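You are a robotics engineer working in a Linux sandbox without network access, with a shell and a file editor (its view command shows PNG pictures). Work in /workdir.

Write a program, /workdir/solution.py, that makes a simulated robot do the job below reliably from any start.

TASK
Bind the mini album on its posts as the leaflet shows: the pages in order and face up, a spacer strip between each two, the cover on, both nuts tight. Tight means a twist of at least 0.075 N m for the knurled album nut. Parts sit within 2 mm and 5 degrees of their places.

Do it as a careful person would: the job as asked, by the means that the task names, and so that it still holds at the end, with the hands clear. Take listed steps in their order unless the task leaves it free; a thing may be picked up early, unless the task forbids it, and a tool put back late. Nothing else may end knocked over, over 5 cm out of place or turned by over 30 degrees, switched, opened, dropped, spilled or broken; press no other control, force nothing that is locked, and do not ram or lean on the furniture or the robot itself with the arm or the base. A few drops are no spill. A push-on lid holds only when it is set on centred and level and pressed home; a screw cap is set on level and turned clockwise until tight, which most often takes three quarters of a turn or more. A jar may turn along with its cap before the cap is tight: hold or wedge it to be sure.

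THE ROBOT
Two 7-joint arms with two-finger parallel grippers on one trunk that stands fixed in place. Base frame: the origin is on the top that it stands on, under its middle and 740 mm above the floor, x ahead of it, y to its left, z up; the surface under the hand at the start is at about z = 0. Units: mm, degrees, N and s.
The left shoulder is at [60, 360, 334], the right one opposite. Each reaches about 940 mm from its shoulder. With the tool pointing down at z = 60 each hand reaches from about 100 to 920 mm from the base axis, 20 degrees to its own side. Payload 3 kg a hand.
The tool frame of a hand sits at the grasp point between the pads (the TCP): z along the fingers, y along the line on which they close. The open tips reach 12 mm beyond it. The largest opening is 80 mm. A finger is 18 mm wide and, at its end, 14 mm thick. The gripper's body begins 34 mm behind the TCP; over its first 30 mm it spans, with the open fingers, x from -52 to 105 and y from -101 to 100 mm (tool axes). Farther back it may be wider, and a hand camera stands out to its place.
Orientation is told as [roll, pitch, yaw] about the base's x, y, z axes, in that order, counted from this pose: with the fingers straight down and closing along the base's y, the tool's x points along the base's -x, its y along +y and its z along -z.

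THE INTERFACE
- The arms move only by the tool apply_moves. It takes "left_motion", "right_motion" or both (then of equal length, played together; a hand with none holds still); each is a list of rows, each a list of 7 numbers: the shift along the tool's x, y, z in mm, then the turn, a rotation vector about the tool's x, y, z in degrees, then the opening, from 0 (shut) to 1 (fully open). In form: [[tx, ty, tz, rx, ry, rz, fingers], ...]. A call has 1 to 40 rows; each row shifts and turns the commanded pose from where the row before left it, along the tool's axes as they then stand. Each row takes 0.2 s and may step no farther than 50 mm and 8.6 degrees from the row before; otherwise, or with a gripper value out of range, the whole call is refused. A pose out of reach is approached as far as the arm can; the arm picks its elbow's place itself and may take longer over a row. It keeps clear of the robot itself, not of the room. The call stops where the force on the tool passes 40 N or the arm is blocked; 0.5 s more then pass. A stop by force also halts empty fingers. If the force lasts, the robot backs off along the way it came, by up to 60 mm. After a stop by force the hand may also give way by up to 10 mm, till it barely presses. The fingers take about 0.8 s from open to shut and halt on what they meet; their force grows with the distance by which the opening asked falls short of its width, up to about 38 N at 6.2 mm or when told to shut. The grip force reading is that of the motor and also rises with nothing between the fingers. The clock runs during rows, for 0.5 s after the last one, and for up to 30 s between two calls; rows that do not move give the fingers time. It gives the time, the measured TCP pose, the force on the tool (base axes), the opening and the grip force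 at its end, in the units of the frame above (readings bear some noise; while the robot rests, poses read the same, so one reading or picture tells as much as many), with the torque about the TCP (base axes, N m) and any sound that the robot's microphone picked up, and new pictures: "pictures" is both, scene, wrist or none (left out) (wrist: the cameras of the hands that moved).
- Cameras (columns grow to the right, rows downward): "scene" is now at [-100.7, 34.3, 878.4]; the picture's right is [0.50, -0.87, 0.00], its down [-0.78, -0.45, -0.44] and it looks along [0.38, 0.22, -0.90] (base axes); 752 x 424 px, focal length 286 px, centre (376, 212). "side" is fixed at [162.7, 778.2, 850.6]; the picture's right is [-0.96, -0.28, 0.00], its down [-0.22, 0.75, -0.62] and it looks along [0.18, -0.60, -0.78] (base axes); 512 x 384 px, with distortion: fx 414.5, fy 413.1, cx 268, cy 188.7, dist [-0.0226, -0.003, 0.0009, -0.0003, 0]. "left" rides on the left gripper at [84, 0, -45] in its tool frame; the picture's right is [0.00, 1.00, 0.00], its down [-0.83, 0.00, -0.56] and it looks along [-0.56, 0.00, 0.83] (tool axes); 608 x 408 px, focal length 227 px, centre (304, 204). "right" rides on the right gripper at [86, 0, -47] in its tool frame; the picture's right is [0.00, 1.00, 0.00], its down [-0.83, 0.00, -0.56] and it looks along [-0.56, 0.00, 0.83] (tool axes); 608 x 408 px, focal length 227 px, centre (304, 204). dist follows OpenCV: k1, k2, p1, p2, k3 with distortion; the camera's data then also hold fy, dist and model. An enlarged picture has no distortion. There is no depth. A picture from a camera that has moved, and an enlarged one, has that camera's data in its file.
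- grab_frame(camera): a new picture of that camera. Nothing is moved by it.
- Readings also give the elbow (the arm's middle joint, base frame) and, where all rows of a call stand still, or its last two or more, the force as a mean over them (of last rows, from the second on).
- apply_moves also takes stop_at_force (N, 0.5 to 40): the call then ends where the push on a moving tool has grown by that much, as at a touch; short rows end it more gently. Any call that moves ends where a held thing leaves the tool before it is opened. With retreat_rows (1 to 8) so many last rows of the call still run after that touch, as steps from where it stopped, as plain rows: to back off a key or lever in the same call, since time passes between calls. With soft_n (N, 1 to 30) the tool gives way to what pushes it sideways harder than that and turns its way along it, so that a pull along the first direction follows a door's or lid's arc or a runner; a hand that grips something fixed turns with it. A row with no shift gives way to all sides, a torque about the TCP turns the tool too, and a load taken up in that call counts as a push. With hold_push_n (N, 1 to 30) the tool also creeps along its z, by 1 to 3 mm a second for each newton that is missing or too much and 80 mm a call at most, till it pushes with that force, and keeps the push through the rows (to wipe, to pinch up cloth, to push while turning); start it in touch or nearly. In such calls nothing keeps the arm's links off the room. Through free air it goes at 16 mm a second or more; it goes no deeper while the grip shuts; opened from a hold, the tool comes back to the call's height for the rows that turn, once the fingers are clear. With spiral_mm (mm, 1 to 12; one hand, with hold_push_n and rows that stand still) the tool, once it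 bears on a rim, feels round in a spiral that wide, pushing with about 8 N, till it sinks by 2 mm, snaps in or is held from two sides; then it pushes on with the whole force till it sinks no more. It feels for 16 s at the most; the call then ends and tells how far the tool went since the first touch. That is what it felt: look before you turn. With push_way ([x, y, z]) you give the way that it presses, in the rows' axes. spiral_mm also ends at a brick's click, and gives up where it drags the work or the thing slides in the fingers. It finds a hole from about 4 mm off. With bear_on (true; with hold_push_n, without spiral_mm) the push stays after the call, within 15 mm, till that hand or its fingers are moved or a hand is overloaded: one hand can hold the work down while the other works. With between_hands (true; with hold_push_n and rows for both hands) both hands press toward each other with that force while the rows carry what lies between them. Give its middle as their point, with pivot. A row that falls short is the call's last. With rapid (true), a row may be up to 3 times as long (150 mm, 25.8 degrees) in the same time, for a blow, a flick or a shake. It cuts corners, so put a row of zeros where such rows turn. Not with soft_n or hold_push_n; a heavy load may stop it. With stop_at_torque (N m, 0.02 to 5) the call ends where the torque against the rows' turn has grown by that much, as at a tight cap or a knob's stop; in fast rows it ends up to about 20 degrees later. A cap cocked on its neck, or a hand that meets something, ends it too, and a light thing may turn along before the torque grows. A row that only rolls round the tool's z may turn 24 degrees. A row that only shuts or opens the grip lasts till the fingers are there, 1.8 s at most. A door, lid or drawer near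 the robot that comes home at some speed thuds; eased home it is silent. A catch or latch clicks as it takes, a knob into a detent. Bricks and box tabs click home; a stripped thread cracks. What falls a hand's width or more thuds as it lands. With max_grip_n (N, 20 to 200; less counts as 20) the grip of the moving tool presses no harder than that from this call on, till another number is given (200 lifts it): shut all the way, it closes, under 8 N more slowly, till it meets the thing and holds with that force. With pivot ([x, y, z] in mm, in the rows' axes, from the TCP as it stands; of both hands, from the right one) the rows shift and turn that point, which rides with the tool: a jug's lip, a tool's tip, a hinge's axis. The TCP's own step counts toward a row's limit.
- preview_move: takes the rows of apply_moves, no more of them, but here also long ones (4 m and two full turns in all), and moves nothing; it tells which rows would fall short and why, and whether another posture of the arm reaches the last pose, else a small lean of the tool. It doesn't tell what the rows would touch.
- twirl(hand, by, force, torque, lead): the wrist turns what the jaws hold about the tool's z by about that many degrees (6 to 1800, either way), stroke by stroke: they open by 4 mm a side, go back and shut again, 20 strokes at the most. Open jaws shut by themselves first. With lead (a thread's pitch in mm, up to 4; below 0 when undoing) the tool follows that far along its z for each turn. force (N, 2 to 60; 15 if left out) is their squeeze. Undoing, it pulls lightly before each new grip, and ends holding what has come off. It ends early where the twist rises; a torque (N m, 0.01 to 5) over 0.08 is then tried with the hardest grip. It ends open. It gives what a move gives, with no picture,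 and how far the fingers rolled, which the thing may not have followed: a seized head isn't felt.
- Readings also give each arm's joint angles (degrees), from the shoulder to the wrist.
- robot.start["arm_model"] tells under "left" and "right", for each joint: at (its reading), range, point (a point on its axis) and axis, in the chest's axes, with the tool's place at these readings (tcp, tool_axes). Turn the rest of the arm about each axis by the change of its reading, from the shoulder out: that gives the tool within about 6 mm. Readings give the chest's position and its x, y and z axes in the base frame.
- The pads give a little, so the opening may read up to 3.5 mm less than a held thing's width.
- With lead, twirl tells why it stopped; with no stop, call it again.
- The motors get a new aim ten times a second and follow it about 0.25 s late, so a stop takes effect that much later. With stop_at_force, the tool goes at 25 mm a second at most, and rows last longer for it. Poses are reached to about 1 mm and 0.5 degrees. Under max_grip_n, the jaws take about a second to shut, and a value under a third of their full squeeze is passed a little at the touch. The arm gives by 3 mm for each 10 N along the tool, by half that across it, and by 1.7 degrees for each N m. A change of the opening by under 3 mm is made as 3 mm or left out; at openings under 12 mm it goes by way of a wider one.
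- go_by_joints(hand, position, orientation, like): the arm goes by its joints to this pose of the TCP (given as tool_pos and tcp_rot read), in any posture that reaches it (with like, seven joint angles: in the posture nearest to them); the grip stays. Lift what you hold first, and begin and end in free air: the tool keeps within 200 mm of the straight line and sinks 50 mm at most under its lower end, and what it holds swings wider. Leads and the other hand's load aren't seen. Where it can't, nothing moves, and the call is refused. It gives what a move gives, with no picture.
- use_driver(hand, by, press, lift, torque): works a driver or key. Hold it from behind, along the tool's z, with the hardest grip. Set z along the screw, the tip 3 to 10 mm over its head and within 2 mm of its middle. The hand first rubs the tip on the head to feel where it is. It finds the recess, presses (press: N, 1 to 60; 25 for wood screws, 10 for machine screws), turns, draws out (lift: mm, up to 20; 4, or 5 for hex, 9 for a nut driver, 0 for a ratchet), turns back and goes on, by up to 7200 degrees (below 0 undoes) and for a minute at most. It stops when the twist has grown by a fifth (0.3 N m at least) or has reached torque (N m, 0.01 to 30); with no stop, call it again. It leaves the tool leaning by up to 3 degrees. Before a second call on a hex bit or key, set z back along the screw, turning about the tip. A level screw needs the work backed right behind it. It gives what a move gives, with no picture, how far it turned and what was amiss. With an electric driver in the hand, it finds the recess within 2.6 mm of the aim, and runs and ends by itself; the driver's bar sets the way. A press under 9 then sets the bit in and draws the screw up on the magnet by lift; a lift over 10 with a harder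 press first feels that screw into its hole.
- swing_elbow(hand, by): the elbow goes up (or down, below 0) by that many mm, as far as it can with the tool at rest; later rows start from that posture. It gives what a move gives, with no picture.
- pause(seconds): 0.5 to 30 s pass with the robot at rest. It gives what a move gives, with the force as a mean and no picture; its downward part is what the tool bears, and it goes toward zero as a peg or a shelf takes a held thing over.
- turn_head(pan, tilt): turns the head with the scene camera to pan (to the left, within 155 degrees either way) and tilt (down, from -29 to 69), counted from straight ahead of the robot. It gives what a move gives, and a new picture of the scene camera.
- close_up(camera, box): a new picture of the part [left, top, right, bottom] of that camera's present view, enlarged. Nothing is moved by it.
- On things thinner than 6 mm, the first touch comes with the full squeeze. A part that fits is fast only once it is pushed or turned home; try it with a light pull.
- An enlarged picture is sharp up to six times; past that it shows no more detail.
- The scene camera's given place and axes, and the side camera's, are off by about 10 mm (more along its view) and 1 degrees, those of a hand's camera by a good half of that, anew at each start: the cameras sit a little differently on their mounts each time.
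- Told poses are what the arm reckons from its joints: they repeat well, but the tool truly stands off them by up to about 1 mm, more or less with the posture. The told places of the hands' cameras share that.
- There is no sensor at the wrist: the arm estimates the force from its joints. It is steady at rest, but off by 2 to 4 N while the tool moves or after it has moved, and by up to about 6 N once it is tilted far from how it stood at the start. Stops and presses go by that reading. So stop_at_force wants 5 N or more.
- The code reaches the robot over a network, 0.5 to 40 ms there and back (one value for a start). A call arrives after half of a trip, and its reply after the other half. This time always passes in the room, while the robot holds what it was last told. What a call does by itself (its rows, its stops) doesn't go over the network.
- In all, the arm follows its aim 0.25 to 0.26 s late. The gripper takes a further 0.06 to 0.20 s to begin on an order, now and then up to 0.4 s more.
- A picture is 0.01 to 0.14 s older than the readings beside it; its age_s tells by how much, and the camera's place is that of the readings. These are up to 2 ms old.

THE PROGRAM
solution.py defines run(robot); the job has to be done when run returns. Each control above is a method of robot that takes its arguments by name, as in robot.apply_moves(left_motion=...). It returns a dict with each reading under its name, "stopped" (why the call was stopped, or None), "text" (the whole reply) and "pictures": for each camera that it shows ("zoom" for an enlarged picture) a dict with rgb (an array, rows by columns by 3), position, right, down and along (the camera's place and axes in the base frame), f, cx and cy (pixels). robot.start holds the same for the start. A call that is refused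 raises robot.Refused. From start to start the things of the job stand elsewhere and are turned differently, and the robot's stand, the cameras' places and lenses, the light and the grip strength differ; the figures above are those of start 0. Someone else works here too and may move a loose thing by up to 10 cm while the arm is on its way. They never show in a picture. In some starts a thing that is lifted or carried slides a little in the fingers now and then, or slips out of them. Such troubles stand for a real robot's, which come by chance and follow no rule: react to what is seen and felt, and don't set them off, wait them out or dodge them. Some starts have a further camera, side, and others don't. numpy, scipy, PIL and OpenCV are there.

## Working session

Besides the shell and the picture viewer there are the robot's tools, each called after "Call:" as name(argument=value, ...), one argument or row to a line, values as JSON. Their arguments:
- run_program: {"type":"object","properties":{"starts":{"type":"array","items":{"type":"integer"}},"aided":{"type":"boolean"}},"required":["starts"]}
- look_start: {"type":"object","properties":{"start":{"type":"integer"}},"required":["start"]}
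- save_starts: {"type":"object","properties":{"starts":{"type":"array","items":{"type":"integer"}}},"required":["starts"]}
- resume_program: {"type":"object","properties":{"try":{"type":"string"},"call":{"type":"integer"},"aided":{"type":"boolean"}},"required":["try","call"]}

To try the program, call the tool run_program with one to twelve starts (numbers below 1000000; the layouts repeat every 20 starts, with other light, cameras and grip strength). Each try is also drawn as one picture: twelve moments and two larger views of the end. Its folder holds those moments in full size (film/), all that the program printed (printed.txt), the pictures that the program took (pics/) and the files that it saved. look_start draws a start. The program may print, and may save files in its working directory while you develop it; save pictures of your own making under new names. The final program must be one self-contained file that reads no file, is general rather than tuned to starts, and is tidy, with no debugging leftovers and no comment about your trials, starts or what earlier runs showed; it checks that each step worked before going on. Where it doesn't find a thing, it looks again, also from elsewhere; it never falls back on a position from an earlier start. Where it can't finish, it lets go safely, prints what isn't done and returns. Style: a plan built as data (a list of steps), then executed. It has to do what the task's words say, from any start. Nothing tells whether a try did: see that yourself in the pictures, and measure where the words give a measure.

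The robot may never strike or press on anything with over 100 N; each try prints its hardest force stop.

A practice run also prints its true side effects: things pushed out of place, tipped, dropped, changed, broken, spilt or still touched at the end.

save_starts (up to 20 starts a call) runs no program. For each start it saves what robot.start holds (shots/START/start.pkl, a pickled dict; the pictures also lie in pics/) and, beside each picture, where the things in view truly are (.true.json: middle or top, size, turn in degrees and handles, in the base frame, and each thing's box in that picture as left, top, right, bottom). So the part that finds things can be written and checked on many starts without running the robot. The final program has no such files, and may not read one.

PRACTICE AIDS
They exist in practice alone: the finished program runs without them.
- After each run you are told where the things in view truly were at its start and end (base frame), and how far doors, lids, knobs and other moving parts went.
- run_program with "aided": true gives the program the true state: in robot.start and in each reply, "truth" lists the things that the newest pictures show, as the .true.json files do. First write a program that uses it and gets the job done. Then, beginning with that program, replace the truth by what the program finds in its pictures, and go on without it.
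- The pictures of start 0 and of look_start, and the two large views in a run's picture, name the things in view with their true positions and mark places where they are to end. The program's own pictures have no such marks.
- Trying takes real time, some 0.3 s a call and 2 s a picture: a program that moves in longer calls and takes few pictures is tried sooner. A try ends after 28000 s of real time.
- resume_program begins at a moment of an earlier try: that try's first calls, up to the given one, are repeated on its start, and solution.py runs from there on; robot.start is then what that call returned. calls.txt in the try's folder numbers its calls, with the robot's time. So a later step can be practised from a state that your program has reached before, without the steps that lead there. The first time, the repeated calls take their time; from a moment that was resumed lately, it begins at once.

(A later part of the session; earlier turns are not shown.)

```bash
cd /workdir && cat src/p2_arm.py; cat src/dbg.py; cat dev/res.py dev/res_slip.py; tail -30 solution.py
```

```text
def leaflet_order(view, board):
    """The pages' colours in the order of the leaflet's steps, or None if it can't be read.

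    Each step draws its new page in full colour, and the pages that are already on paler.
    """
    slope, across = np.arange(340, 20, -1.5), board.middle[1] + np.arange(450, -450, -1.5)
    points = grid(slope, across)
    points[..., 2] = points[..., 0] * np.cos(np.radians(30))
    points[..., 0] = board.high[0] + 20 + points[..., 0] * np.sin(np.radians(30))
    rgb, seen = cv2.GaussianBlur(view.colours(points), (0, 0), 1), view.shows(points)
    brightness, _, strength = tones(rgb, board_grey(view, board))
    paper = seen & (brightness > 1.4) & (strength < 0.25)
    if paper.mean() < 0.05:
        return None
    brightness, hue, strength = tones(rgb, np.median(rgb[paper], 0))
    paper = (seen & (brightness > 0.7) & (strength < 0.12)).astype(np.float32)
    above = np.roll(cv2.blur(paper, (50, 8)), 17, 0)
    beside = np.minimum(*(np.roll(cv2.blur(paper, (8, 24)), shift, 1) for shift in (-27, 27)))
    printed = ramp(above, 0.2, 0.4) * ramp(beside, 0.1, 0.25)
    places = {}
    for name in PAGE_COLOURS:
        ink = seen * np.minimum(strength, 1.2) * ramp(np.abs(wrapped(hue - KINDS[name].hue)), 24, 12)
        score = cv2.blur(ink.astype(np.float32), (30, 9)) * printed
        row, column = np.unravel_index(score.argmax(), score.shape)
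        best = score[row, column]
        score[max(0, row - 25):row + 25, max(0, column - 35):column + 35] = 0
        debug(f"  leaflet {name} {row} {column} {best:.2f} {score.max():.2f}")  #D
        if best < 0.12 or score.max() > 0.85 * best:
            return None
        places[name] = row, column
    top = min(row for row, _ in places.values())
    cells = {name: (round((row - top) / 58), column) for name, (row, column) in places.items()}
    if np.ptp([column for _, column in cells.values()]) > 280 or max(row for row, _ in cells.values()) > 2:
        return None
    return sorted(cells, key=cells.get)


def solve_mount(views, poses):
    """How a hand camera truly sits, from its fits of one page in several views.

    Gives the correction of the camera's told place, the worst remaining miss and
    how uncertain the views leave the camera's place, both in mm.
    """
    marks = corners((-PAGE.half_width, PAGE.half_width), (-HALF_LENGTH + 10, HALF_LENGTH - 10), (0,))
    poses = [turned_toward(pose, poses[0]) for pose in poses]
    seen = [view.project(placed(pose, marks)) for view, pose in zip(views, poses)]
    scales = [np.linalg.norm(pose[:3, 3] - view.camera[:3, 3]) / view.focal for view, pose in zip(views, poses)]

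    def misses(x):
        mount, points = nudged(np.eye(4), x[:6]), placed(nudged(poses[0], x[6:]), marks)
        return np.array([(view.project(points, mount) - pixels) * scale
                         for view, pixels, scale in zip(views, seen, scales)])

    def residuals(x):
        return np.r_[misses(x).ravel() / 0.2, x[:6] / (5, 5, 5, 0.8, 0.8, 0.8)]
    solution = least_squares(residuals, np.zeros(12))
    x, doubt = solution.x, np.sqrt(np.diag(np.linalg.inv(solution.jac.T @ solution.jac))[:3].max())
    debug(f"  mount {x[:6].round(2)} page {show(nudged(poses[0], x[6:]))} miss {np.abs(misses(x)).max((1, 2)).round(2)} doubt {doubt:.2f}")  #D
    return nudged(np.eye(4), x[:6]), np.abs(misses(x)).max(), doubt


def turned_toward(pose, other):
    """The pose or its half turn, whichever points the way the other does."""
    return pose if pose[:3, 1] @ other[:3, 1] >= 0 else pose @ frame(rpy=(0, 0, 180))


# -------------------------------------------------------------------------------- arms

class Mishap(Exception):
    """An attempt went wrong and may be made again."""


class Slip(Mishap):
    """A part has left the fingers, which last had it at that pose."""

    def __init__(self, name, pose):
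        super().__init__(f"the {name} slipped out of the fingers")
        self.pose = pose


class Unfinished(Exception):
    """A step can't be completed."""


TIP = 12.0
FULL_OPENING = 80.0
SHOULDER, WRIST = np.array([60.0, 360.0, 334.0]), np.array([0.0, 0.0, -207.0])
CAMERA = np.array([86.0, 0.0, -47.0])
HAND = np.vstack([corners((-35, 35), (-101, 101), (-34, -64)), corners((-52, 105), (-50, 50), (-34, -64))])


class Arm:
    def __init__(self, robot, side):
        self.robot, self.side = robot, side
        self.outward = 1 if side == "left" else -1
        self.mount = np.eye(4)
        self.opening = FULL_OPENING
        self.parked = False
        self.load = None
        self.note(robot.start)
        self.first_view = View(robot.start["pictures"][side], self)

    def note(self, reply):
        self.pose = tool_frame(reply[self.side + "_tool_pos"], reply[self.side + "_tcp_rot"])
        self.width = reply[self.side + "_gripper_width"]
        self.reply, self.at_rest = reply, False
        return reply["stopped"]

    @property
    def twisted(self):
        """Whether the upper arm has rolled far from the posture with the elbow straight up."""
        return abs(self.reply[self.side + "_joint angles"][2]) > 55

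    def rows(self, way, pace, turn=8.0):
        rows, start = [], self.pose
        for end in way:
            shift, spin = end[:3, 3] - start[:3, 3], step_between(start, end)[3:]
            count = int(max(1, np.ceil(np.linalg.norm(shift) / pace), np.ceil(np.linalg.norm(spin) / turn)))
            for i in range(count):
                axes = nudged(start, np.r_[0, 0, 0, spin * i / count])[:3, :3]
                rows.append([float(v) for v in (*(shift @ axes / count), *(spin / count), self.opening / FULL_OPENING)])
            start = end
        return rows

    def might_reach(self, pose):
        """A rough test that spares previews: the wrist is neither too near the shoulder nor too far."""
        reach = placed(pose, WRIST) - SHOULDER * (1, self.outward, 1)
        return np.linalg.norm(reach) > 240 and np.linalg.norm(reach[:2]) < 840

    def preview(self, way):
        """Whether the arm can go this way, and if not, whether it can stand at its end at all."""
        try:
            text = self.robot.preview_move(**{self.side + "_motion": self.rows(way, 2000, 180)})["text"]
        except self.robot.Refused:
            return False, True
        debug_preview(self, way, text)  #D
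        return "every row is in reach" in text, "no clear posture" not in text

    def follow(self, way, pace=40, **options):
        """Moves along the poses. Gives the reason if it did not get to the last."""
        rows = self.rows(way, pace)
        self.parked = False
        for first in range(0, len(rows), 40):
            stopped = self.note(self.robot.apply_moves(**{self.side + "_motion": rows[first:first + 40]}, **options))
            if stopped:
                debug(f"    stopped {self.side} {show(self.pose)} w {self.width}: {stopped[:110]}")  #D
                return stopped
        if not near(self.pose, way[-1], 8, 8) and "hold_push_n" not in options: debug(f"    short {self.side} {show(self.pose)} of {show(way[-1])} {self.reply['text'].split('head pan')[-1]!r}")  #D
        return None if near(self.pose, way[-1], 8, 8) else "the arm fell short"

    def go_by_joints(self, goal):
        """Goes to an upright pose, into the posture with the elbow straight up. Tells whether it could."""
        x, y = goal[:2, 3] - SHOULDER[:2] * (1, self.outward)
        bearing, yaw = float(np.degrees(np.arctan2(y, x))), float(heading(goal))
        like = [-self.outward * bearing, 0, 0, 130, 0, 50, self.outward * (yaw - bearing)]
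        try:
            self.note(self.robot.go_by_joints(hand=self.side, position=goal[:3, 3].tolist(),
                                              orientation=[0, 0, yaw], like=like))
        except self.robot.Refused:
            debug(f"    go_by_joints {self.side} refused {sys.exc_info()[1]} from {show(self.pose)} {self.reply[self.side + '_joint angles']}")  #D
            return False
        debug(f"    by joints {self.side} {show(self.pose)} {self.reply[self.side + '_joint angles']} {self.reply['stopped']}")  #D
        self.parked = False
        return near(self.pose, goal, 20)

    def raise_elbow(self):
        with suppress(self.robot.Refused):
            self.note(self.robot.swing_elbow(hand=self.side, by=200))

    def rise(self, by, pace=15, **options):
        return self.follow([raised(self.pose, by)], pace, **options)

    def descend(self, goal, force=7):
        """Goes down to a pose, or till it touches. Gives the height left."""
        self.follow([goal], 3, stop_at_force=force)
        return self.pose[2, 3] - goal[2, 3]

    def lower(self, by, force=7):
        return self.descend(raised(self.pose, -by), force)

    def wiggle(self, radius):
        """Circles about its place while pressing down lightly, to get a hole past a ledge."""
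        turns = np.linspace(0, 4 * np.pi, 17)
        steps = [radius * np.array([np.cos(a), np.sin(a), 0, 0, 0, 0.5 * np.sin(1.5 * a)]) for a in turns]
        self.follow([nudged(self.pose, step) for step in steps] + [self.pose], hold_push_n=5)

    def settle(self, goal, mm=0.35, degrees=0.35):
        """Creeps to a pose against the joints' friction."""
        for _ in range(6):
            step = step_between(self.pose, goal)
            if near(self.pose, goal, mm, degrees):
                break
            self.follow([nudged(self.pose, step * (0.7 if near(self.pose, goal, 1.5, 1.5) else 1))], 15)

    def jaws(self, opening):
        self.opening = opening
        self.follow([self.pose])

    def look(self, points=None, margin=6, most=5):
        """A new picture, enlarged to the points and a margin in mm around them, if given.

        Pictures lag behind the readings, so the arm comes to rest first.
        """
        if not self.at_rest:
            self.note(self.robot.pause(seconds=0.5))
            self.at_rest = True
        if points is None:
            reply = self.robot.grab_frame(camera=self.side)
        else:
            first = self.first_view
            points = (points[:, None] + corners(*[(-margin, margin)] * 3)).reshape(-1, 3)
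            pixels = first.project(placed(first.tool, within(self.pose, points)), self.mount)
            size = np.array(first.rgb.shape[1::-1], float)
            low, high = np.clip(pixels.min(0), 0, size), np.clip(pixels.max(0), 0, size)
            box = size * max(((high - low) / size).max(), 1 / most)
            low = np.clip((low + high - box) / 2, 0, size - box)
            reply = self.robot.close_up(camera=self.side, box=[float(v) for v in (*low, *(low + box))])
        debug_picture(self, reply)  #D
        return View(next(iter(reply["pictures"].values())), self)


def sweep(stations, turn):
    """Poses along straight legs between stations, turning evenly about the vertical."""
    start, end = stations[0], stations[-1]
    lean = step_between(start, frame(rpy=(0, 0, -turn)) @ end)[3:]
    places = np.array([station[:3, 3] for station in stations])
    marks = np.r_[0, np.cumsum(np.linalg.norm(np.diff(places, axis=0), axis=1) + 1)]
    marks /= marks[-1]
    way = []
    for share in np.union1d(marks[1:], np.linspace(0, 1, int(abs(turn) // 60) + 2)[1:]):
        pose = frame(rpy=(0, 0, turn * share)) @ nudged(start, np.r_[0, 0, 0, lean * share])
        pose[:3, 3] = [np.interp(share, marks, axis) for axis in places.T]
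        way.append(pose)
    return way


def at_least(pose, height):
    return raised(pose, max(0, height - pose[2, 3]))


import sys, pickle, time, builtins
np.set_printoptions(precision=2, suppress=True, linewidth=200)
_D = dict(log=None, truth=[], n=0, views=0, t0=time.time(), pv=None)
def debug_start(robot):
    _D['log'] = open('log.txt', 'w', buffering=1); _D['pv'] = open('pv.txt', 'w', buffering=1)
    _D['truth'] = robot.start.get('truth') or []
    if robot.start['time'] > 5:
        pics = dict(robot.start.get('pictures') or {})
        for side in ('left', 'right'):
            if side not in pics: pics[side] = robot.grab_frame(camera=side)['pictures'][side]
        robot.start['pictures'] = pics
    if robot.start['time'] > 5 and not RESUME:
        experiment(robot); return True
def debug(s):
    if _D['log']: _D['log'].write(s + '\n')
    elif _D.get('echo'): builtins.print(s)
def print(*a):
    s = ' '.join(map(str, a)); debug(s + f"   [{time.time() - _D['t0']:.0f}s]")
    if _D['pv']: _D['pv'].write(s + '\n')
    if not s.startswith('Step') and 'again: the INJ' not in s: builtins.print(s)
def show(T): return f"[{T[0,3]:.1f} {T[1,3]:.1f} {T[2,3]:.1f}] h{heading(T):.1f} t{tilt(T):.1f}"
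def debug_preview(arm, way, text):
    if _D['pv']: _D['pv'].write(f"{arm.side} {len(way)} {show(way[-1])} {text}\n")
def debug_picture(arm, reply):
    if reply.get('truth') is not None: _D['truth'] = reply['truth']
    p = dict(next(iter(reply['pictures'].values())))
    p['rgb'] = cv2.imencode('.webp', np.ascontiguousarray(p['rgb']), [cv2.IMWRITE_WEBP_QUALITY, 100])[1]
    p.update(pose=arm.pose, width=arm.width, mount=arm.mount, side=arm.side, truth=reply.get('truth'), n=_D['views'])
    with open('views.pkl', 'ab') as f: pickle.dump(p, f)
    debug(f"    view {_D['views']} {arm.side} {show(arm.pose)} f{p['f']:.0f}"); _D['views'] += 1
def truth_of(name, pose):
    c = [t for t in _D['truth'] if name in t['name'] and 'centre' in t]
    if not c: return ''
    t = min(c, key=lambda t: np.linalg.norm(np.array(t['centre']) - pose[:3, 3]))
    return f"  TRUE {t['centre']} y{t['yaw']} t{t['tilt']} z{t.get('foot_top_z')}"
def debug_draw(tag, views, items):
    ims = []
    for view in views:
        im = np.clip(view.rgb, 0, 255).astype(np.uint8)[..., ::-1].copy()
        for outline, pose in items:
            l = np.vstack(visible_edges(view, outline, pose))[:, :3]
            for u in view.project(l): cv2.circle(im, tuple(np.round(u * 16).astype(int)), 10, (0, 255, 0), -1, cv2.LINE_AA, 4)
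        ims.append(cv2.resize(im[::-1, ::-1].copy(), (608, 408)))
    if ims: cv2.imwrite(f"d{_D['n']:03d}_{tag}.jpg", np.hstack(ims), [cv2.IMWRITE_JPEG_QUALITY, 88]); debug(f"    drawn d{_D['n']:03d}")
    _D['n'] += 1

RESUME = None
def debug_checkpoint(job, number):
    keys = ('board', 'album', 'order', 'stack', 'nuts_on', 'known', 'rests')
    if RESUME:
        if number < RESUME[1]: return True
        if number == RESUME[1]:
            d = pickle.loads(__import__('base64').b64decode(RESUME[2]))
            b = Board.__new__(Board); b.__dict__.update(d['board']); d['board'] = b
            for k in keys: setattr(job, k, d[k])
            for a in (job.left, job.right): a.mount, a.parked = d[a.side]
            job.travel(job.right, tool_frame((380, 120, 300), (0, 25, 0))); job.overview = job.right.look()
    if job.board is not None:
        d = {k: getattr(job, k) for k in keys}; d['board'] = dict(job.board.__dict__)
        for a in (job.left, job.right): d[a.side] = a.mount, a.parked
        d['time'] = max(job.left.reply['time'], job.right.reply['time'])
< truncated lines 304-443 >
...ZRoHolDEAAAAAAAIH9AAAAAAABggUCUdJRijAZtaWRkbGWUaBRoFksAhZRoGIeUUpQoSwFLAoWUaB6JQxAAAAAAABB2QAAAAAAAgGVAlHSUYowGaGVpZ2h0lGgGaB5DCCAN5cS1tBlAlIaUUpR1jAVhbGJ1bZRoFGgWSwCFlGgYh5RSlChLAUsESwSGlGgeiUOA5Jz0G///7z9HZBzqxzNOvxeEZnsGa6o+3E9/vYaxckABj4/rxzNOP5bh8xv//+8/X8IXutgmzL4+gKsoKyVlQPiMKsZzUKq+exbU4mYozD72Lv/////vP60vzuNa2iZAAAAAAAAAAAAAAAAAAAAAAAAAAAAAAAAAAAAAAAAA8D+UdJRijAVvcmRlcpRdlCiMBGJsdWWUjARwaW5rlIwFZ3JlZW6UjAZ5ZWxsb3eUjAZwdXJwbGWUZYwFc3RhY2uUXZSMB251dHNfb26UXZSMBWtub3dulH2UKGg+XZRoFGgWSwCFlGgYh5RSlChLAUsESwSGlGgeiUOApIGvcuT/7z/tn4kcQNBjv3IpiZ4Dg3I/YjMGOjtMdUDnbgYuAXBkP2jp5AjN/u8/bCNSOSBVkb/iO9icqB8zwJXSDq5kV3K//+FT+AVYkT9ZZB4kvv7vP08T5aVo0TVAAAAAAAAAAAAAAAAAAAAAAAAAAAAAAAAAAAAAAAAA8D+UdJRiYWg/XZRoFGgWSwCFlGgYh5RSlChLAUsESwSGlGgeiUOAdexHx97/7z8ddLZnPY5wv3aF1YyZC3A/bj2iKO7ob0CmXVEqW1ZwP8v4j60v/+8/34uOpaOviz+znhotzG12QKGQf6F8RHC/9d2xzVWni7+XuOBEMP/vP6UwirNdhzJAAAAAAAAAAAAAAAAAAAAAAAAAAAAAAAAAAAAAAAAA8D+UdJRiYWhAXZRoFGgWSwCFlGgYh5RSlChLAUsESwSGlGgeiUOAjOJedf/+7z+x04AmhCVYP9vXBpfs44+/zRSH7GOfekAwhLfjO4ZXv5Jgsov3/+8/bBw1l2oRZD9+pSUMzpJ2QKmxAr3I5Y8/Z1qbhObhY7+zW2Vx+/7vP2GsGYbX1C5AAAAAAAAAAAAAAAAAAAAAAAAAAAAAAAAAAAAAAAAA8D+UdJRiYWhBXZRoFGgWSwCFlGgYh5RSlChLAUsESwSGlGgeiUOAWYqrKv7/7z8A/CbZvH04vwXko7jhx1S/CafqdTQJcEBAz/5xzjM4P8K8DTbz/+8/8wvynuFybL+L5gMm2LczwBuLAedKzVQ/KYv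UhORxbD/M0tGq8f/vP4rBqv/djTRAAAAAAAAAAAAAAAAAAAAAAAAAAAAAAAAAAAAAAAAA8D+UdJRiYWhCXZRoFGgWSwCFlGgYh5RSlChLAUsESwSGlGgeiUOAmRgnlM7/7z/p8Rhw/T10v8dKQCLVhHM/Ce6fnS/UdEAbgPrr4uhzP6i7V+K7/u8/27BnEf5MkT9P3VeRmWx2QB9534Oc23O/2R8049BGkb9CMvHYvP7vP6rdsKsxxyNAAAAAAAAAAAAAAAAAAAAAAAAAAAAAAAAAAAAAAAAA8D+UdJRiYYwFY292ZXKUXZRoFGgWSwCFlGgYh5RSlChLAUsESwSGlGgeiUOAnBsn9eP/7z+hav0gAglzv2gqq7hflWK/gbwe8CaNekCBXtiOI/ZyP9CQwYGo/+8/ij9afoQggL+B8+0XnTUzwIIOVrDr4WI/ctAH4fQagD+LvyOVuf/vP8H/oNEa3jVAAAAAAAAAAAAAAAAAAAAAAAAAAAAAAAAAAAAAAAAA8D+UdJRiYYwGc3BhY2VylF2UKGgUaBZLAIWUaBiHlFKUKEsBSwRLBIaUaB6JQ4A75i5bC+GPvwjXsc0G/u8/Sn0qBK+wj7/y2nWLxux0QOlIH4cI/O+/RpW8yt1bkL9s18ppsFebv8K3S8K5C4BA9CRaBc6Wm789g+5219KOPxQKxBQZ/O8/54Vxh4a6MkAAAAAAAAAAAAAAAAAAAAAAAAAAAAAAAAAAAAAAAADwP5R0lGJoFGgWSwCFlGgYh5RSlChLAUsESwSGlGgeiUOACQOu9Zy3hr/7jRqIyP7vP+9c5PJaA4u/BBGX14nwdEDYc8N8/frvv+xxFJlCmYe/XorifEPnoL9hVIpaMvh8QM4Al7+K+qC/rwkgkCA/ij9OGQFC0vrvP90BJVotzDJAAAAAAAAAAAAAAAAAAAAAAAAAAAAAAAAAAAAAAAAA8D+UdJRiaBRoFksAhZRoGIeUUpQoSwFLBEsEhpRoHolDgMGLTKYUy4U/cJPP7RP/7z+k2qK/t6mFv34XDGRp/3RApDiJRub277+1qBbDfsOGP1o1U7c1cqc//YDon2bPZcAMIQ/G8YCnP+8Ua6sSpIQ/pHqcg/L27z/PiljSi/4zQAAAAAAAAAAAAAAAAAAAAAAAAAAAAAAAAAAAAAAAAPA/lHSUYmgUaBZLAIWUaBiHlFKUKEsBSwRLBIaUaB6JQ4CWE4b3JT+IP7H0Md55/u8/gjPZsUQvj7+09YYZPPp0QMW569UH7O+/gvMjnNBUij9DDOax4I6xP1SmCpwhJ1/AEUyfKd+asT+sjB/1FHKNP5cgvuDB6+8/fqqnMjEINEAAAAAAAAAAAAAAAAAAAAAAAAAAAAAAAAAAAAAAAADwP5R0lGJljANudXSUXZQoaBRoFksAhZRoGIeUUpQoSwFLBEsEhpRoHolDgB6Ob1PK/+8/K3C72jmk0L7qr5VmCk59vxPJi7XE13dA/Z5o2j+B277BSQq7/f/vP3MpFilVGli/ikTSi8UvYECX0qnjCU59P6576htfGlg/5RJ6Dsj/7z9Z2IgJbKQpQAAAAAAAAAAAAAAAAAAAAAAAAAAAAAAAAAAAAAAAAPA/lHSUYmgUaBZLAIWUaBiHlFKUKEsBSwRLBIaUaB6JQ4Drlbq3+v/vP3splCkSxNS+83cT0/ViYr8ScMy0NSF3QL/3GEInyti+zbnucef/7z/W8wgmNNJzv6FoL+o1k2tAD2ENlPRiYj/DwARwNNJzP81XqSni/+8/6m6KYHA6K0AAAAAAAAAAAAAAAAAAAAAAAAAAAAAAAAAAAAAAAADwP5R0lGJldYwFcmVzdHOUfZQoaD5dlChoFGgWSwCFlGgYh5RSlChLAUsESwSGlGgeiUOAmVxA3fn/7z+2/Vln+tBjvwAAAAAAAAAAYjMGOjtMdUC2/Vln+tBjP5lcQN35/+8/AAAAAAAAAADiO9icqB8zwAAAAAAAAAAAAAAAAAAAAAAAAAAAAADwP5CGcuJa2ixAAAAAAAAAAAAAAAAAAAAAAAAAAAAAAAAAAAAAAAAA8D+UdJRiaBRoFksAhZRoGIeUUpQoSwFLBEsEhpRoHolDgFBdw93u/+8/tOkoVKCOcL8AAAAAAAAAAG49oiju6G9AtOkoVKCOcD9QXcPd7v/vPwAAAAAAAAAAs54aLcxtdkAAAAAAAAAAAAAAAAAAAAAAAAAAAAAA8D+QhnLiWtosQAAAAAAAAAAAAAAAAAAAAAAAAAAAAAAAAAAAAAAAAPA/lHSUYmgUaBZLAIWUaBiHlFKUKEsBSwRLBIaUaB6JQ4B7w/C4/f/vP02rrs+IJVg/AAAAAAAAAADNFIfsY596QE2rrs+IJVi/e8PwuP3/7z8AAAAAAAAAgH6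lJQzOknZAAAAAAAAAAIAAAAAAAAAAAAAAAAAAAPA/kIZy4lraLEAAAAAAAAAAAAAAAAAAAAAAAAAAAAAAAAAAAAAAAADwP5R0lGJoFGgWSwCFlGgYh5RSlChLAUsESwSGlGgeiUOAoc+C2v//7z9nrS+Gxn04vwAAAAAAAAAACafqdTQJcEBnrS+Gxn04P6HPgtr//+8/AAAAAAAAAACL5gMm2LczwAAAAAAAAAAAAAAAAAAAAAABAAAAAADwP5CGcuJa2ixAAAAAAAAAAAAAAAAAAAAAAAAAAAAAAAAAAAAAAAAA8D+UdJRiaBRoFksAhZRoGIeUUpQoSwFLBEsEhpRoHolDgLAaLmLm/+8/voC3Sbo+dL8AAAAAAAAAAAnun50v1HRAvoC3Sbo+dD+wGi5i5v/vPwAAAAAAAAAAT91XkZlsdkAAAAAAAAAAAAAAAAAAAAAAAAAAAAAA8D+QhnLiWtosQAAAAAAAAAAAAAAAAAAAAAAAAAAAAAAAAAAAAAAAAPA/lHSUYmgUaBZLAIWUaBiHlFKUKEsBSwRLBIaUaB6JQ4A8EjJa6f/vP9HfKrQoCXO/AAAAAAAAAACBvB7wJo16QNHfKrQoCXM/PBIyWun/7z8AAAAAAAAAAIHz7RedNTPAAAAAAAAAAAAAAAAAAAAAAAAAAAAAAPA/kIZy4lraLEAAAAAAAAAAAAAAAAAAAAAAAAAAAAAAAAAAAAAAAADwP5R0lGJlaD9onmhAaJ5oQWieaEJonmhsaJ5odGieaI5dlChoFGgWSwCFlGgYh5RSlChLAUsESwSGlGgeiUOAAAAAAAAA8D8AAAAAAAAAAAAAAAAAAAAAE8mLtcTXd0AAAAAAAAAAAAAAAAAAAPA/AAAAAAAAAACKRNKLxS9gQAAAAAAAAAAAAAAAAAAAAAAAAAAAAADwPyAN5cS1tBlAAAAAAAAAAAAAAAAAAAAAAAAAAAAAAAAAAAAAAAAA8D+UdJRiaBRoFksAhZRoGIeUUpQoSwFLBEsEhpRoHolDgAAAAAAAAPA/AAAAAAAAAAAAAAAAAAAAABJwzLQ1IXdAAAAAAAAAAAAAAAAAAADwPwAAAAAAAAAAoWgv6jWTa0AAAAAAAAAAAAAAAAAAAAAAAAAAAAAA8D8gDeXEtbQZQAAAAAAAAAAAAAAAAAAAAAAAAAAAAAAAAAAAAAAAAPA/lHSUYmgUaBZLAIWUaBiHlFKUKEsBSwRLBIaUaB6JQ4AAAAAAAADwPwAAAAAAAAAAAAAAAAAAAABiMwY6O0x1QAAAAAAAAAAAAAAAAAAA8D8AAAAAAAAAAOI72JyoHzPAAAAAAAAAAAAAAAAAAAAAAAAAAAAAAPA/IA3lxLW0GUAAAAAAAAAAAAAAAAAAAAAAAAAAAAAAAAAAAAAAAADwP5R0lGJoFGgWSwCFlGgYh5RSlChLAUsESwSGlGgeiUOAAAAAAAAA8D8AAAAAAAAAAAAAAAAAAAAAbj2iKO7ob0AAAAAAAAAAAAAAAAAAAPA/AAAAAAAAAACznhotzG12QAAAAAAAAAAAAAAAAAAAAAAAAAAAAADwPyAN5cS1tBlAAAAAAAAAAAAAAAAAAAAAAAAAAAAAAAAAAAAAAAAA8D+UdJRiaBRoFksAhZRoGIeUUpQoSwFLBEsEhpRoHolDgAAAAAAAAPA/AAAAAAAAAAAAAAAAAAAAAM0Uh+xjn3pAAAAAAAAAAAAAAAAAAADwPwAAAAAAAAAAfqUlDM6SdkAAAAAAAAAAAAAAAAAAAAAAAAAAAAAA8D8gDeXEtbQZQAAAAAAAAAAAAAAAAAAAAAAAAAAAAAAAAAAAAAAAAPA/lHSUYmgUaBZLAIWUaBiHlFKUKEsBSwRLBIaUaB6JQ4AAAAAAAADwPwAAAAAAAAAAAAAAAAAAAAAJp+p1NAlwQAAAAAAAAAAAAAAAAAAA8D8AAAAAAAAAAIvmAybYtzPAAAAAAAAAAAAAAAAAAAAAAAAAAAAAAPA/IA3lxLW0GUAAAAAAAAAAAAAAAAAAAAAAAAAAAAAAAAAAAAAAAADwP5R0lGJoFGgWSwCFlGgYh5RSlChLAUsESwSGlGgeiUOAAAAAAAAA8D8AAAAAAAAAAAAAAAAAAAAACe6fnS/UdEAAAAAAAAAAAAAAAAAAAPA/AAAAAAAAAABP3VeRmWx2QAAAAAAAAAAAAAAAAAAAAAAAAAAAAADwPyAN5cS1tBlAAAAAAAAAAAAAAAAAAAAAAAAAAAAAAAAAAAAAAAAA8D+UdJRiaBRoFksAhZRoGIeUUpQoSwFLBEsEhpRoHolDgAAAAAAAAPA/AAAAAAAAAAAAAAAAAAAAAIG8HvAmjXpAAAAAAAAAAAAAAAAAAADwPwAAAAAAAAAAgfPtF501M8AAAAA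AAAAAAAAAAAAAAAAAAAAAAAAA8D8gDeXEtbQZQAAAAAAAAAAAAAAAAAAAAAAAAAAAAAAAAAAAAAAAAPA/lHSUYmV1jARsZWZ0lGgUaBZLAIWUaBiHlFKUKEsBSwRLBIaUaB6JQ4Bx6wgr5P/vP0ScdwCnTG+/jzFVceZPbL84zm0ow08VQJqA2wIyxW4/F7RMDIr+7z/Fgc2SWfOSv1/FkI6neBhAy2hrs+TibD/Z4FXr4e+SP/k8WFGM/u8/YFGZmGoOGMAAAAAAAAAAAAAAAAAAAAAAAAAAAAAAAAAAAAAAAADwP5R0lGKIhpSMBXJpZ2h0lGgUaBZLAIWUaBiHlFKUKEsBSwRLBIaUaB6JQ4BM/qlfTf/vP/u4CTA0VoA/Gt4Pgf4nhb/SmrL8B6fxvxuZhYofUIC/RU4mDbz/7z9aEd7Ojw9TP9cIj+s7JBJAYocsJa8shT+uWullBrZRv1fjZq6O/+8/0lDYllAtGEAAAAAAAAAAAAAAAAAAAAAAAAAAAAAAAAAAAAAAAADwP5R0lGKJhpSMBHRpbWWUR0BmzMzMzMzNdS4=', 'blue', [277.2, 169.3, 65.6, -0.1]), (187.5, 6, 'gASViBQAAAAAAAB9lCiMBWJvYXJklH2UKIwFZm91bmSUjBZudW1weS5fY29yZS5tdWx0aWFycmF5lIwGc2NhbGFylJOUjAVudW1weZSMBWR0eXBllJOUjAJiMZSJiIeUUpQoSwOMAXyUTk5OSv////9K/////0sAdJRiQwEBlIaUUpSMA2xvd5RoBIwMX3JlY29uc3RydWN0lJOUaAeMB25kYXJyYXmUk5RLAIWUQwFilIeUUpQoSwFLAoWUaAmMAmY4lImIh5RSlChLA4wBPJROTk5K/////0r/////SwB0lGKJQxAAAAAAAABqQAAAAAAAgGrAlHSUYowEaGlnaJRoFGgWSwCFlGgYh5RSlChLAUsChZRoHolDEAAAAAAAIH9AAAAAAABggUCUdJRijAZtaWRkbGWUaBRoFksAhZRoGIeUUpQoSwFLAoWUaB6JQxAAAAAAABB2QAAAAAAAgGVAlHSUYowGaGVpZ2h0lGgGaB5DCKz6oyWMwhhAlIaUUpR1jAVhbGJ1bZRoFGgWSwCFlGgYh5RSlChLAUsESwSGlGgeiUOAunneyv//7z9GOT2Cuyc9P2wIgpbk19A+qPSaxb2ockBvR9d0uyc9v5vz3sr//+8/wdfCYz51yb4OaeL4oi9lQOfDVJhX2dC+dHVBFWhxyT5IQv7////vP7XAfRJGYSZAAAAAAAAAAAAAAAAAAAAAAAAAAAAAAAAAAAAAAAAA8D+UdJRijAVvcmRlcpRdlCiMBGJsdWWUjARwaW5rlIwFZ3JlZW6UjAZ5ZWxsb3eUjAZwdXJwbGWUZYwFc3RhY2uUXZSMB251dHNfb26UXZSMBWtub3dulH2UKGg+XZRoFGgWSwCFlGgYh5RSlChLAUsESwSGlGgeiUOAZ2SM0RD/7z/wWGQDPDNMvz5mqYE94Y6/5/ewwqpCdUD0+M5KsOs6P9DswsRb/O8/q0c5TrOGnr+61A8NdY0ywDXOyEYt644/Zey6fC+Enj/c11FvbfvvP0Pitx1JhzdAAAAAAAAAAAAAAAAAAAAAAAAAAAAAAAAAAAAAAAAA8D+UdJRiYWg/XZRoFGgWSwCFlGgYh5RSlChLAUsESwSGlGgeiUOA3Ehm/PX/7z+Si7wcOMJTP6gGoowJT2e/LuGq23H7b0AJHDgD9ghTv1g+LXsD/+8/y1aCKQixjz/S/jirUmx2QBUS0Ih0dWc/nPoKkEKvj7+t/hho/P7vPxoKR4EkrzJAAAAAAAAAAAAAAAAAAAAAAAAAAAAAAAAAAAAAAAAA8D+UdJRiYWhAXZRoFGgWSwCFlGgYh5RSlChLAUsESwSGlGgeiUOATt2Ryi//7z/z3pSYmrNcP97jmxtgooy/Tde6qt2lekCyPDtR47tbv33nrzDq/+8/IFrSR5BYcT/9G30muot2QJV9500wpow/ba7QSU4/cb+HpdMzIP/vP5Gnn3QgADBAAAAAAAAAAAAAAAAAAAAAAAAAAAAAAAAAAAAAAAAA8D+UdJRiYWhBXZRoFGgWSwCFlGgYh5RSlChLAUsESwSGlGgeiUOARdbv4c//7z9Na0Zan2ZkP9IyR/yyzXk/PTm94Dr9b0CR+sePKJZjv6+cJUj2/u8/zrGazIwdkL+MvRPCUfwzwNxkWFL19Xm/0TBXw4EZkD/chE6o0v7vPwyh9CIi8jNAAAAAAAAAAAAAAAAAAAAAAAAAAAAAAAAAAAAAAAAA8D+UdJRiYWhCXZRoFGgWSwCFlGgYh5RSlChLAUsESwSGlGgeiUOA+qL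16Lj/7z9/xYe3jiCAv03updOftGM/j+Ar9z3idEAzVTFXjSOAP41OwPi4/+8/j/Oxv1RzY7+a+kb4V1J2QJXZnEQ+jWO/NonVW+qaYz/18HYF9P/vPzAiSuUvyCtAAAAAAAAAAAAAAAAAAAAAAAAAAAAAAAAAAAAAAAAA8D+UdJRiYYwFY292ZXKUXZRoFGgWSwCFlGgYh5RSlChLAUsESwSGlGgeiUOAHM1XpPD/7z+y5yxAQQFRv+WdSMAsLW4/a137b4yZekC6VsGpJdJQP9iXpiT1/+8/WLf63GP7aD8522MUqe80wEXIPcfFM26/xaJofmnzaL/d0hYF6P/vP0kAMOSuUzJAAAAAAAAAAAAAAAAAAAAAAAAAAAAAAAAAAAAAAAAA8D+UdJRiYYwGc3BhY2VylF2UKGgUaBZLAIWUaBiHlFKUKEsBSwRLBIaUaB6JQ4AducCF+4GLP+fNcdUR/e8/hLnzcbuul7/ngy4IbvJ0QE5EFJu46++//Tqsk2i0jj/gR78CeJaxP9ybCc8qE1/AikO9CJWrsT+wSi4F062WP9Xw95py6u8/re63GDIDNEAAAAAAAAAAAAAAAAAAAAAAAAAAAAAAAAAAAAAAAADwP5R0lGJoFGgWSwCFlGgYh5RSlChLAUsESwSGlGgeiUOAkALv9nBGgL8xKnGYXv/vP9TT5b4Ig4O/mT8kvG76dEDWy21BqPrvvwivIcCg84C/Cn7vlAn/ob+Y7aHMFe58QOw8+OAECaK/2i2moVTtgj+SKuTmkPrvP2cytJBXUTNAAAAAAAAAAAAAAAAAAAAAAAAAAAAAAAAAAAAAAAAA8D+UdJRiaBRoFksAhZRoGIeUUpQoSwFLBEsEhpRoHolDgNHdP24aT4+/2UKuyBb+7z85LfqVQz+PvxgD5wk/+HRA+BFFVoL8778CFxr4UwmQv/+2taKfOZm/RNa7aKQDgECgONz0wHaZv/jX24Rpdo4/qnYFao/87z/DRAP0Do0zQAAAAAAAAAAAAAAAAAAAAAAAAAAAAAAAAAAAAAAAAPA/lHSUYmgUaBZLAIWUaBiHlFKUKEsBSwRLBIaUaB6JQ4D/QiZjQCZ1P5ULCLmh/+8/m7Q8CoxJgL+ZCer7T/Z0QFIt946h9e+/9xdvcIjAdj8/FCFYT5ipP9Tqv6M2wmXAzwp1N86dqT8VMcwy4Xl/P1lxu4x/9e8/K8Vno9D6M0AAAAAAAAAAAAAAAAAAAAAAAAAAAAAAAAAAAAAAAADwP5R0lGJljANudXSUXZQoaBRoFksAhZRoGIeUUpQoSwFLBEsEhpRoHolDgDoI+cra/+8/QXCH3loh0b7idMtsIWZ4v/78BvSouHhA2b0BgzBUzb4YJUlN/v/vPy7dfj6H2VS/owyvwhYMYED3T4CGIWZ4PyEKLV2F2VQ/XzBCGNn/7z+UVEjgOmMrQAAAAAAAAAAAAAAAAAAAAAAAAAAAAAAAAAAAAAAAAPA/lHSUYmgUaBZLAIWUaBiHlFKUKEsBSwRLBIaUaB6JQ4DIRnFI+f/vP5F6FYq7r9m+Bv+sidO7ZL9Itt82E9V3QANHZfYzptW+BF22Juv/7z+0GPXknUNyv/mVoiKhTWpAuIyfsNS7ZD+5DkCRnUNyP+yrJ2/k/+8/dVLbfLzfK0AAAAAAAAAAAAAAAAAAAAAAAAAAAAAAAAAAAAAAAADwP5R0lGJldYwFcmVzdHOUfZQoaD5dlChoFGgWSwCFlGgYh5RSlChLAUsESwSGlGgeiUOAbucCOf//7z9uOuQ5cTZMvwAAAAAAAAAA5/ewwqpCdUBuOuQ5cTZMP27nAjn//+8/AAAAAAAAAAC61A8NdY0ywAAAAAAAAAAAAAAAAAAAAAAAAAAAAADwP1b90RJGYSxAAAAAAAAAAAAAAAAAAAAAAAAAAAAAAAAAAAAAAAAA8D+UdJRiaBRoFksAhZRoGIeUUpQoSwFLBEsEhpRoHolDgOlbgHn+/+8/IvjiG9PCUz8AAAAAAAAAAC7hqttx+29AIvjiG9PCU7/pW4B5/v/vPwAAAAAAAACA0v44q1JsdkAAAAAAAAAAgAAAAAAAAAAA////////7z9W/dESRmEsQAAAAAAAAAAAAAAAAAAAAAAAAAAAAAAAAAAAAAAAAPA/lHSUYmgUaBZLAIWUaBiHlFKUKEsBSwRLBIaUaB6JQ4BnRjTI/P/vP9JtjUWrs1w/AAAAAAAAAABN17qq3aV6QNJtjUWrs1y/Z0Y0yPz/7z8AAAAAAAAAgP0bfSa6i3ZAAAAAAAAAAIAAAAAAAAAAAP///////+8/Vv3REkZhLEAAAAAAAAAAAAAAAAAAAAAAAAAAAAAAAAAAAAAAAADwP5R0lGJoFGgWSwCFlGgYh5RSlChLAUs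ESwSGlGgeiUOA5NDNfvn/7z/h/hShRGdkPwAAAAAAAAAAPTm94Dr9b0Dh/hShRGdkv+TQzX75/+8/AAAAAAAAAICMvRPCUfwzwAAAAAAAAACAAAAAAAAAAAAAAAAAAADwP1b90RJGYSxAAAAAAAAAAAAAAAAAAAAAAAAAAAAAAAAAAAAAAAAA8D+UdJRiaBRoFksAhZRoGIeUUpQoSwFLBEsEhpRoHolDgInMJvq+/+8/futdvpEggL8AAAAAAAAAAI/gK/c94nRAfutdvpEggD+JzCb6vv/vPwAAAAAAAAAAmvpG+FdSdkAAAAAAAAAAAAAAAAAAAAAA////////7z9W/dESRmEsQAAAAAAAAAAAAAAAAAAAAAAAAAAAAAAAAAAAAAAAAPA/lHSUYmgUaBZLAIWUaBiHlFKUKEsBSwRLBIaUaB6JQ4D/ntTe/v/vP5XDeGtGAVG/AAAAAAAAAABrXftvjJl6QJXDeGtGAVE//57U3v7/7z8AAAAAAAAAADnbYxSp7zTAAAAAAAAAAAAAAAAAAAAAAP///////+8/Vv3REkZhLEAAAAAAAAAAAAAAAAAAAAAAAAAAAAAAAAAAAAAAAADwP5R0lGJlaD9onmhAaJ5oQWieaEJonmhsaJ5odGieaI5dlChoFGgWSwCFlGgYh5RSlChLAUsESwSGlGgeiUOAAAAAAAAA8D8AAAAAAAAAAAAAAAAAAAAA/vwG9Ki4eEAAAAAAAAAAAAAAAAAAAPA/AAAAAAAAAACjDK/CFgxgQAAAAAAAAAAAAAAAAAAAAAAAAAAAAADwP6z6oyWMwhhAAAAAAAAAAAAAAAAAAAAAAAAAAAAAAAAAAAAAAAAA8D+UdJRiaBRoFksAhZRoGIeUUpQoSwFLBEsEhpRoHolDgAAAAAAAAPA/AAAAAAAAAAAAAAAAAAAAAEi23zYT1XdAAAAAAAAAAAAAAAAAAADwPwAAAAAAAAAA+ZWiIqFNakAAAAAAAAAAAAAAAAAAAAAAAAAAAAAA8D+s+qMljMIYQAAAAAAAAAAAAAAAAAAAAAAAAAAAAAAAAAAAAAAAAPA/lHSUYmgUaBZLAIWUaBiHlFKUKEsBSwRLBIaUaB6JQ4AAAAAAAADwPwAAAAAAAAAAAAAAAAAAAADn97DCqkJ1QAAAAAAAAAAAAAAAAAAA8D8AAAAAAAAAALrUDw11jTLAAAAAAAAAAAAAAAAAAAAAAAAAAAAAAPA/rPqjJYzCGEAAAAAAAAAAAAAAAAAAAAAAAAAAAAAAAAAAAAAAAADwP5R0lGJoFGgWSwCFlGgYh5RSlChLAUsESwSGlGgeiUOAAAAAAAAA8D8AAAAAAAAAAAAAAAAAAAAALuGq23H7b0AAAAAAAAAAAAAAAAAAAPA/AAAAAAAAAADS/jirUmx2QAAAAAAAAAAAAAAAAAAAAAAAAAAAAADwP6z6oyWMwhhAAAAAAAAAAAAAAAAAAAAAAAAAAAAAAAAAAAAAAAAA8D+UdJRiaBRoFksAhZRoGIeUUpQoSwFLBEsEhpRoHolDgAAAAAAAAPA/AAAAAAAAAAAAAAAAAAAAAE3XuqrdpXpAAAAAAAAAAAAAAAAAAADwPwAAAAAAAAAA/Rt9JrqLdkAAAAAAAAAAAAAAAAAAAAAAAAAAAAAA8D+s+qMljMIYQAAAAAAAAAAAAAAAAAAAAAAAAAAAAAAAAAAAAAAAAPA/lHSUYmgUaBZLAIWUaBiHlFKUKEsBSwRLBIaUaB6JQ4AAAAAAAADwPwAAAAAAAAAAAAAAAAAAAAA9Ob3gOv1vQAAAAAAAAAAAAAAAAAAA8D8AAAAAAAAAAIy9E8JR/DPAAAAAAAAAAAAAAAAAAAAAAAAAAAAAAPA/rPqjJYzCGEAAAAAAAAAAAAAAAAAAAAAAAAAAAAAAAAAAAAAAAADwP5R0lGJoFGgWSwCFlGgYh5RSlChLAUsESwSGlGgeiUOAAAAAAAAA8D8AAAAAAAAAAAAAAAAAAAAAj+Ar9z3idEAAAAAAAAAAAAAAAAAAAPA/AAAAAAAAAACa+kb4V1J2QAAAAAAAAAAAAAAAAAAAAAAAAAAAAADwP6z6oyWMwhhAAAAAAAAAAAAAAAAAAAAAAAAAAAAAAAAAAAAAAAAA8D+UdJRiaBRoFksAhZRoGIeUUpQoSwFLBEsEhpRoHolDgAAAAAAAAPA/AAAAAAAAAAAAAAAAAAAAAGtd+2+MmXpAAAAAAAAAAAAAAAAAAADwPwAAAAAAAAAAOdtjFKnvNMAAAAAAAAAAAAAAAAAAAAAAAAAAAAAA8D+s+qMljMIYQAAAAAAAAAAAAAAAAAAAAAAAAAAAAAAAAAAAAAAAAPA/lHSUYmV1jARsZWZ0lGgUaBZLAIWUaBiHlFKUKEsBSwR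LBIaUaB6JQ4Cve7Op4//vP8IDoiRZNm6/o8ZRR1MDbr/66JWzkRkTQIZSqCORQm4/tsoaD+//7z/QRVQDI/dZP3eh1RW5yPa/3ZSefgH3bT++oy0fzy9av//4qUrv/+8/kRTNKePGEMAAAAAAAAAAAAAAAAAAAAAAAAAAAAAAAAAAAAAAAADwP5R0lGKIhpSMBXJpZ2h0lGgUaBZLAIWUaBiHlFKUKEsBSwRLBIaUaB6JQ4CzUKdb8v/vP7YVTW9wAWK/26Kdn59tZz97G80W+DgOwCgzfwR6I2I/hX0G+tj/7z9ujdpNi0h3vyNffdcTogjAhznFWE9TZ78kclAyJU93P6nqg4rV/+8/TNrqjoSzJkAAAAAAAAAAAAAAAAAAAAAAAAAAAAAAAAAAAAAAAADwP5R0lGKJhpSMBHRpbWWUR0BlZmZmZmZmdS4=', 'blue', [281.6, 169.9, 65.5, -0.2])]
_run, _thread, _carry_to = run, Job.thread, Job.carry_to
def run(robot):
    global RESUME
    t, step, b, name, pose = min(CASES, key=lambda c: abs(c[0] - robot.start['time']))
    RESUME = (0, step, b); _D['slip'] = name, frame(pose[:3], (0, 0, pose[3]))
    robot.apply_moves(right_motion=[[0, 0, -12, 0, 0, 0, 1]] * 3)
    robot.start.update({k: v for k, v in robot.pause(seconds=0.5).items() if k != 'pictures'})
    robot.start['pictures'] = {}
    _run(robot)
def fetch(self, name, target):
    if 'slip' not in _D: return _fetch(self, name, target)
    if name != 'spacer' and name != 'nut': self.known[name] = []
    if name == 'nut': slip(self)
def slip(self):
    name, last = _D.pop('slip'); a = self.left if SIDE.get(name) else self.right; self.make_room(a); a.load = Load(name, np.linalg.inv(a.pose) @ last); self.lost(a)
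def thread(self, name):
    return slip(self) if 'slip' in _D else _thread(self, name)
Job.fetch, Job.thread = fetch, thread
_bind, _screw = Job.bind, Job.screw_on
ONE_STEP = True; SIDE = {}
def stop_after(f):
    def g(self, a):
        f(self, a)
        if ONE_STEP: raise Unfinished('TEST OK')
    return g
Job.bind, Job.screw_on = stop_after(_bind), stop_after(_screw)
```

Call:
resume_program(
  try="058_start43001",
  call=136,
  aided=true,
)

```text
start 43001: the program ran to its end; ended at 1479 s after 819 calls; force stops 0; side effects: none; picture: runs/068_start43001/film.png
truly, at the start (base frame, mm): blue album page middle [340.0, -20.0, 18.0], turned -90.0 degrees; spacer strip middle [335.0, 465.0, 16.0], turned 0.0 degrees; pink album page middle [255.0, 360.0, 18.0], turned -90.0 degrees; spacer strip middle [335.0, -125.0, 16.0], turned 0.0 degrees; green album page middle [425.0, 360.0, 18.0], turned -90.0 degrees; spacer strip middle [335.0, 515.0, 16.0], turned 0.0 degrees; yellow album page middle [255.0, -20.0, 18.0], turned -90.0 degrees; spacer strip middle [335.0, -175.0, 16.0], turned 0.0 degrees; purple album page middle [340.0, 360.0, 16.0], turned -90.0 degrees; rose-print album cover middle [425.0, -20.0, 16.0], turned -90.0 degrees; knurled album nut middle [380.0, 210.0, 12.0], turned -90.0 degrees; knurled album nut middle [365.0, 141.0, 12.0], turned 16.0 degrees; mini album leaflet middle [608.0, 152.0, 133.0], turned -90.0 degrees; grey craft board middle [350.0, 170.0, 7.0], turned -90.0 degrees; album back with posts middle [280.0, 170.0, 30.0], turned -90.0 degrees; keepsake lid middle [590.0, -450.0, 19.0], turned -90.0 degrees
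truly, at the end (base frame, mm): blue album page middle [283.0, 169.0, 36.0], turned -90.0 degrees; spacer strip middle [335.0, 465.0, 16.0], turned 0.0 degrees; pink album page middle [255.0, 360.0, 18.0], turned -90.0 degrees; spacer strip middle [335.0, -125.0, 16.0], turned 0.0 degrees; green album page middle [425.0, 360.0, 18.0], turned -90.0 degrees; spacer strip middle [335.0, 515.0, 16.0], turned 0.0 degrees; yellow album page middle [255.0, -20.0, 18.0], turned -90.0 degrees; spacer strip middle [335.0, -175.0, 16.0], turned 0.0 degrees; purple album page middle [340.0, 360.0, 16.0], turned -90.0 degrees; rose-print album cover middle [425.0, -20.0, 16.0], turned -90.0 degrees; knurled album nut middle [380.0, 210.0, 12.0], turned -90.0 degrees; knurled album nut middle [365.0, 141.0, 12.0], turned 16.0 degrees; keepsake box middle [345.0, -450.0, 24.0], turned -90.0 degrees; napkin middle [549.0, 785.0, 25.0], its own corners [[580.0, 877.0, 2.0], [527.0, 819.0, 10.0], [568.0, 668.0, 0.0], [619.0, 694.0, 48.0]], 18% lying open; keepsake lid middle [590.0, -450.0, 19.0], turned -90.0 degrees
  Trying again: the blue slipped out of the fingers
  Trying again: the blue is not where it was
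  Trying again: the blue is not where it was
  Trying again: the blue is not where it was
  Trying again: the blue is not where it was
  Trying again: the blue is not where it was
  Trying again: the blue is not where it was
  Trying again: the blue is not where it was
  Trying again: the blue is not where it was
  Trying again: the blue is not where it was
  Trying again: the blue is not where it was
Stopped: no loose blue was found
Not done: put on page 1; put on spacer 1; put on page 2; put on spacer 2; put on page 3; put on spacer 3; put on page 4; put on spacer 4; put on page 5; put on the cover; screw the first nut tight; screw the second nut tight; make sure the first nut is still tight; clear the hands
```

Call:
resume_program(
  try="067_start44003",
  call=140,
  aided=true,
)

```text
start 44003: the program ran to its end; ended at 340 s after 123 calls; force stops 0; side effects: none; picture: runs/069_start44003/film.png
truly, at the start (base frame, mm): blue album page middle [340.0, -20.0, 18.0], turned -90.0 degrees; spacer strip middle [335.0, 465.0, 16.0], turned 0.0 degrees; pink album page middle [255.0, 360.0, 18.0], turned -90.0 degrees; spacer strip middle [335.0, -125.0, 16.0], turned 0.0 degrees; green album page middle [425.0, 360.0, 18.0], turned -90.0 degrees; spacer strip middle [335.0, 515.0, 16.0], turned 0.0 degrees; yellow album page middle [255.0, -20.0, 18.0], turned -90.0 degrees; spacer strip middle [335.0, -175.0, 16.0], turned 0.0 degrees; purple album page middle [340.0, 360.0, 16.0], turned -90.0 degrees; rose-print album cover middle [425.0, -20.0, 16.0], turned -90.0 degrees; knurled album nut middle [369.0, 220.0, 12.0], turned -79.0 degrees; knurled album nut middle [380.0, 130.0, 12.0], turned -90.0 degrees; mini album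 leaflet middle [609.0, 228.0, 133.0], turned -90.0 degrees; grey craft board middle [350.0, 170.0, 7.0], turned -90.0 degrees; keepsake lid middle [590.0, -450.0, 19.0], turned -90.0 degrees; album back with posts middle [280.0, 170.0, 30.0], turned -90.0 degrees
truly, at the end (base frame, mm): blue album page middle [281.0, 170.0, 15.0], turned -90.0 degrees; spacer strip middle [335.0, 465.0, 16.0], turned 0.0 degrees; pink album page middle [255.0, 360.0, 18.0], turned -90.0 degrees; spacer strip middle [335.0, -125.0, 16.0], turned 0.0 degrees; green album page middle [425.0, 360.0, 18.0], turned -90.0 degrees; spacer strip middle [335.0, 515.0, 16.0], turned 0.0 degrees; yellow album page middle [255.0, -20.0, 18.0], turned -90.0 degrees; spacer strip middle [335.0, -175.0, 16.0], turned 0.0 degrees; purple album page middle [340.0, 360.0, 16.0], turned -90.0 degrees; rose-print album cover middle [425.0, -20.0, 16.0], turned -90.0 degrees; knurled album nut middle [369.0, 220.0, 12.0], turned -79.0 degrees; knurled album nut middle [380.0, 130.0, 12.0], turned -90.0 degrees; keepsake box middle [345.0, -450.0, 24.0], turned -90.0 degrees; napkin middle [549.0, 785.0, 25.0], its own corners [[580.0, 877.0, 2.0], [527.0, 819.0, 10.0], [568.0, 668.0, 0.0], [619.0, 694.0, 48.0]], 18% lying open; keepsake lid middle [590.0, -450.0, 19.0], turned -90.0 degrees
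  Trying again: the blue slipped out of the fingers
Stopped: TEST OK
Not done: put on page 1; put on spacer 1; put on page 2; put on spacer 2; put on page 3; put on spacer 3; put on page 4; put on spacer 4; put on page 5; put on the cover; screw the first nut tight; screw the second nut tight; make sure the first nut is still tight; clear the hands
```

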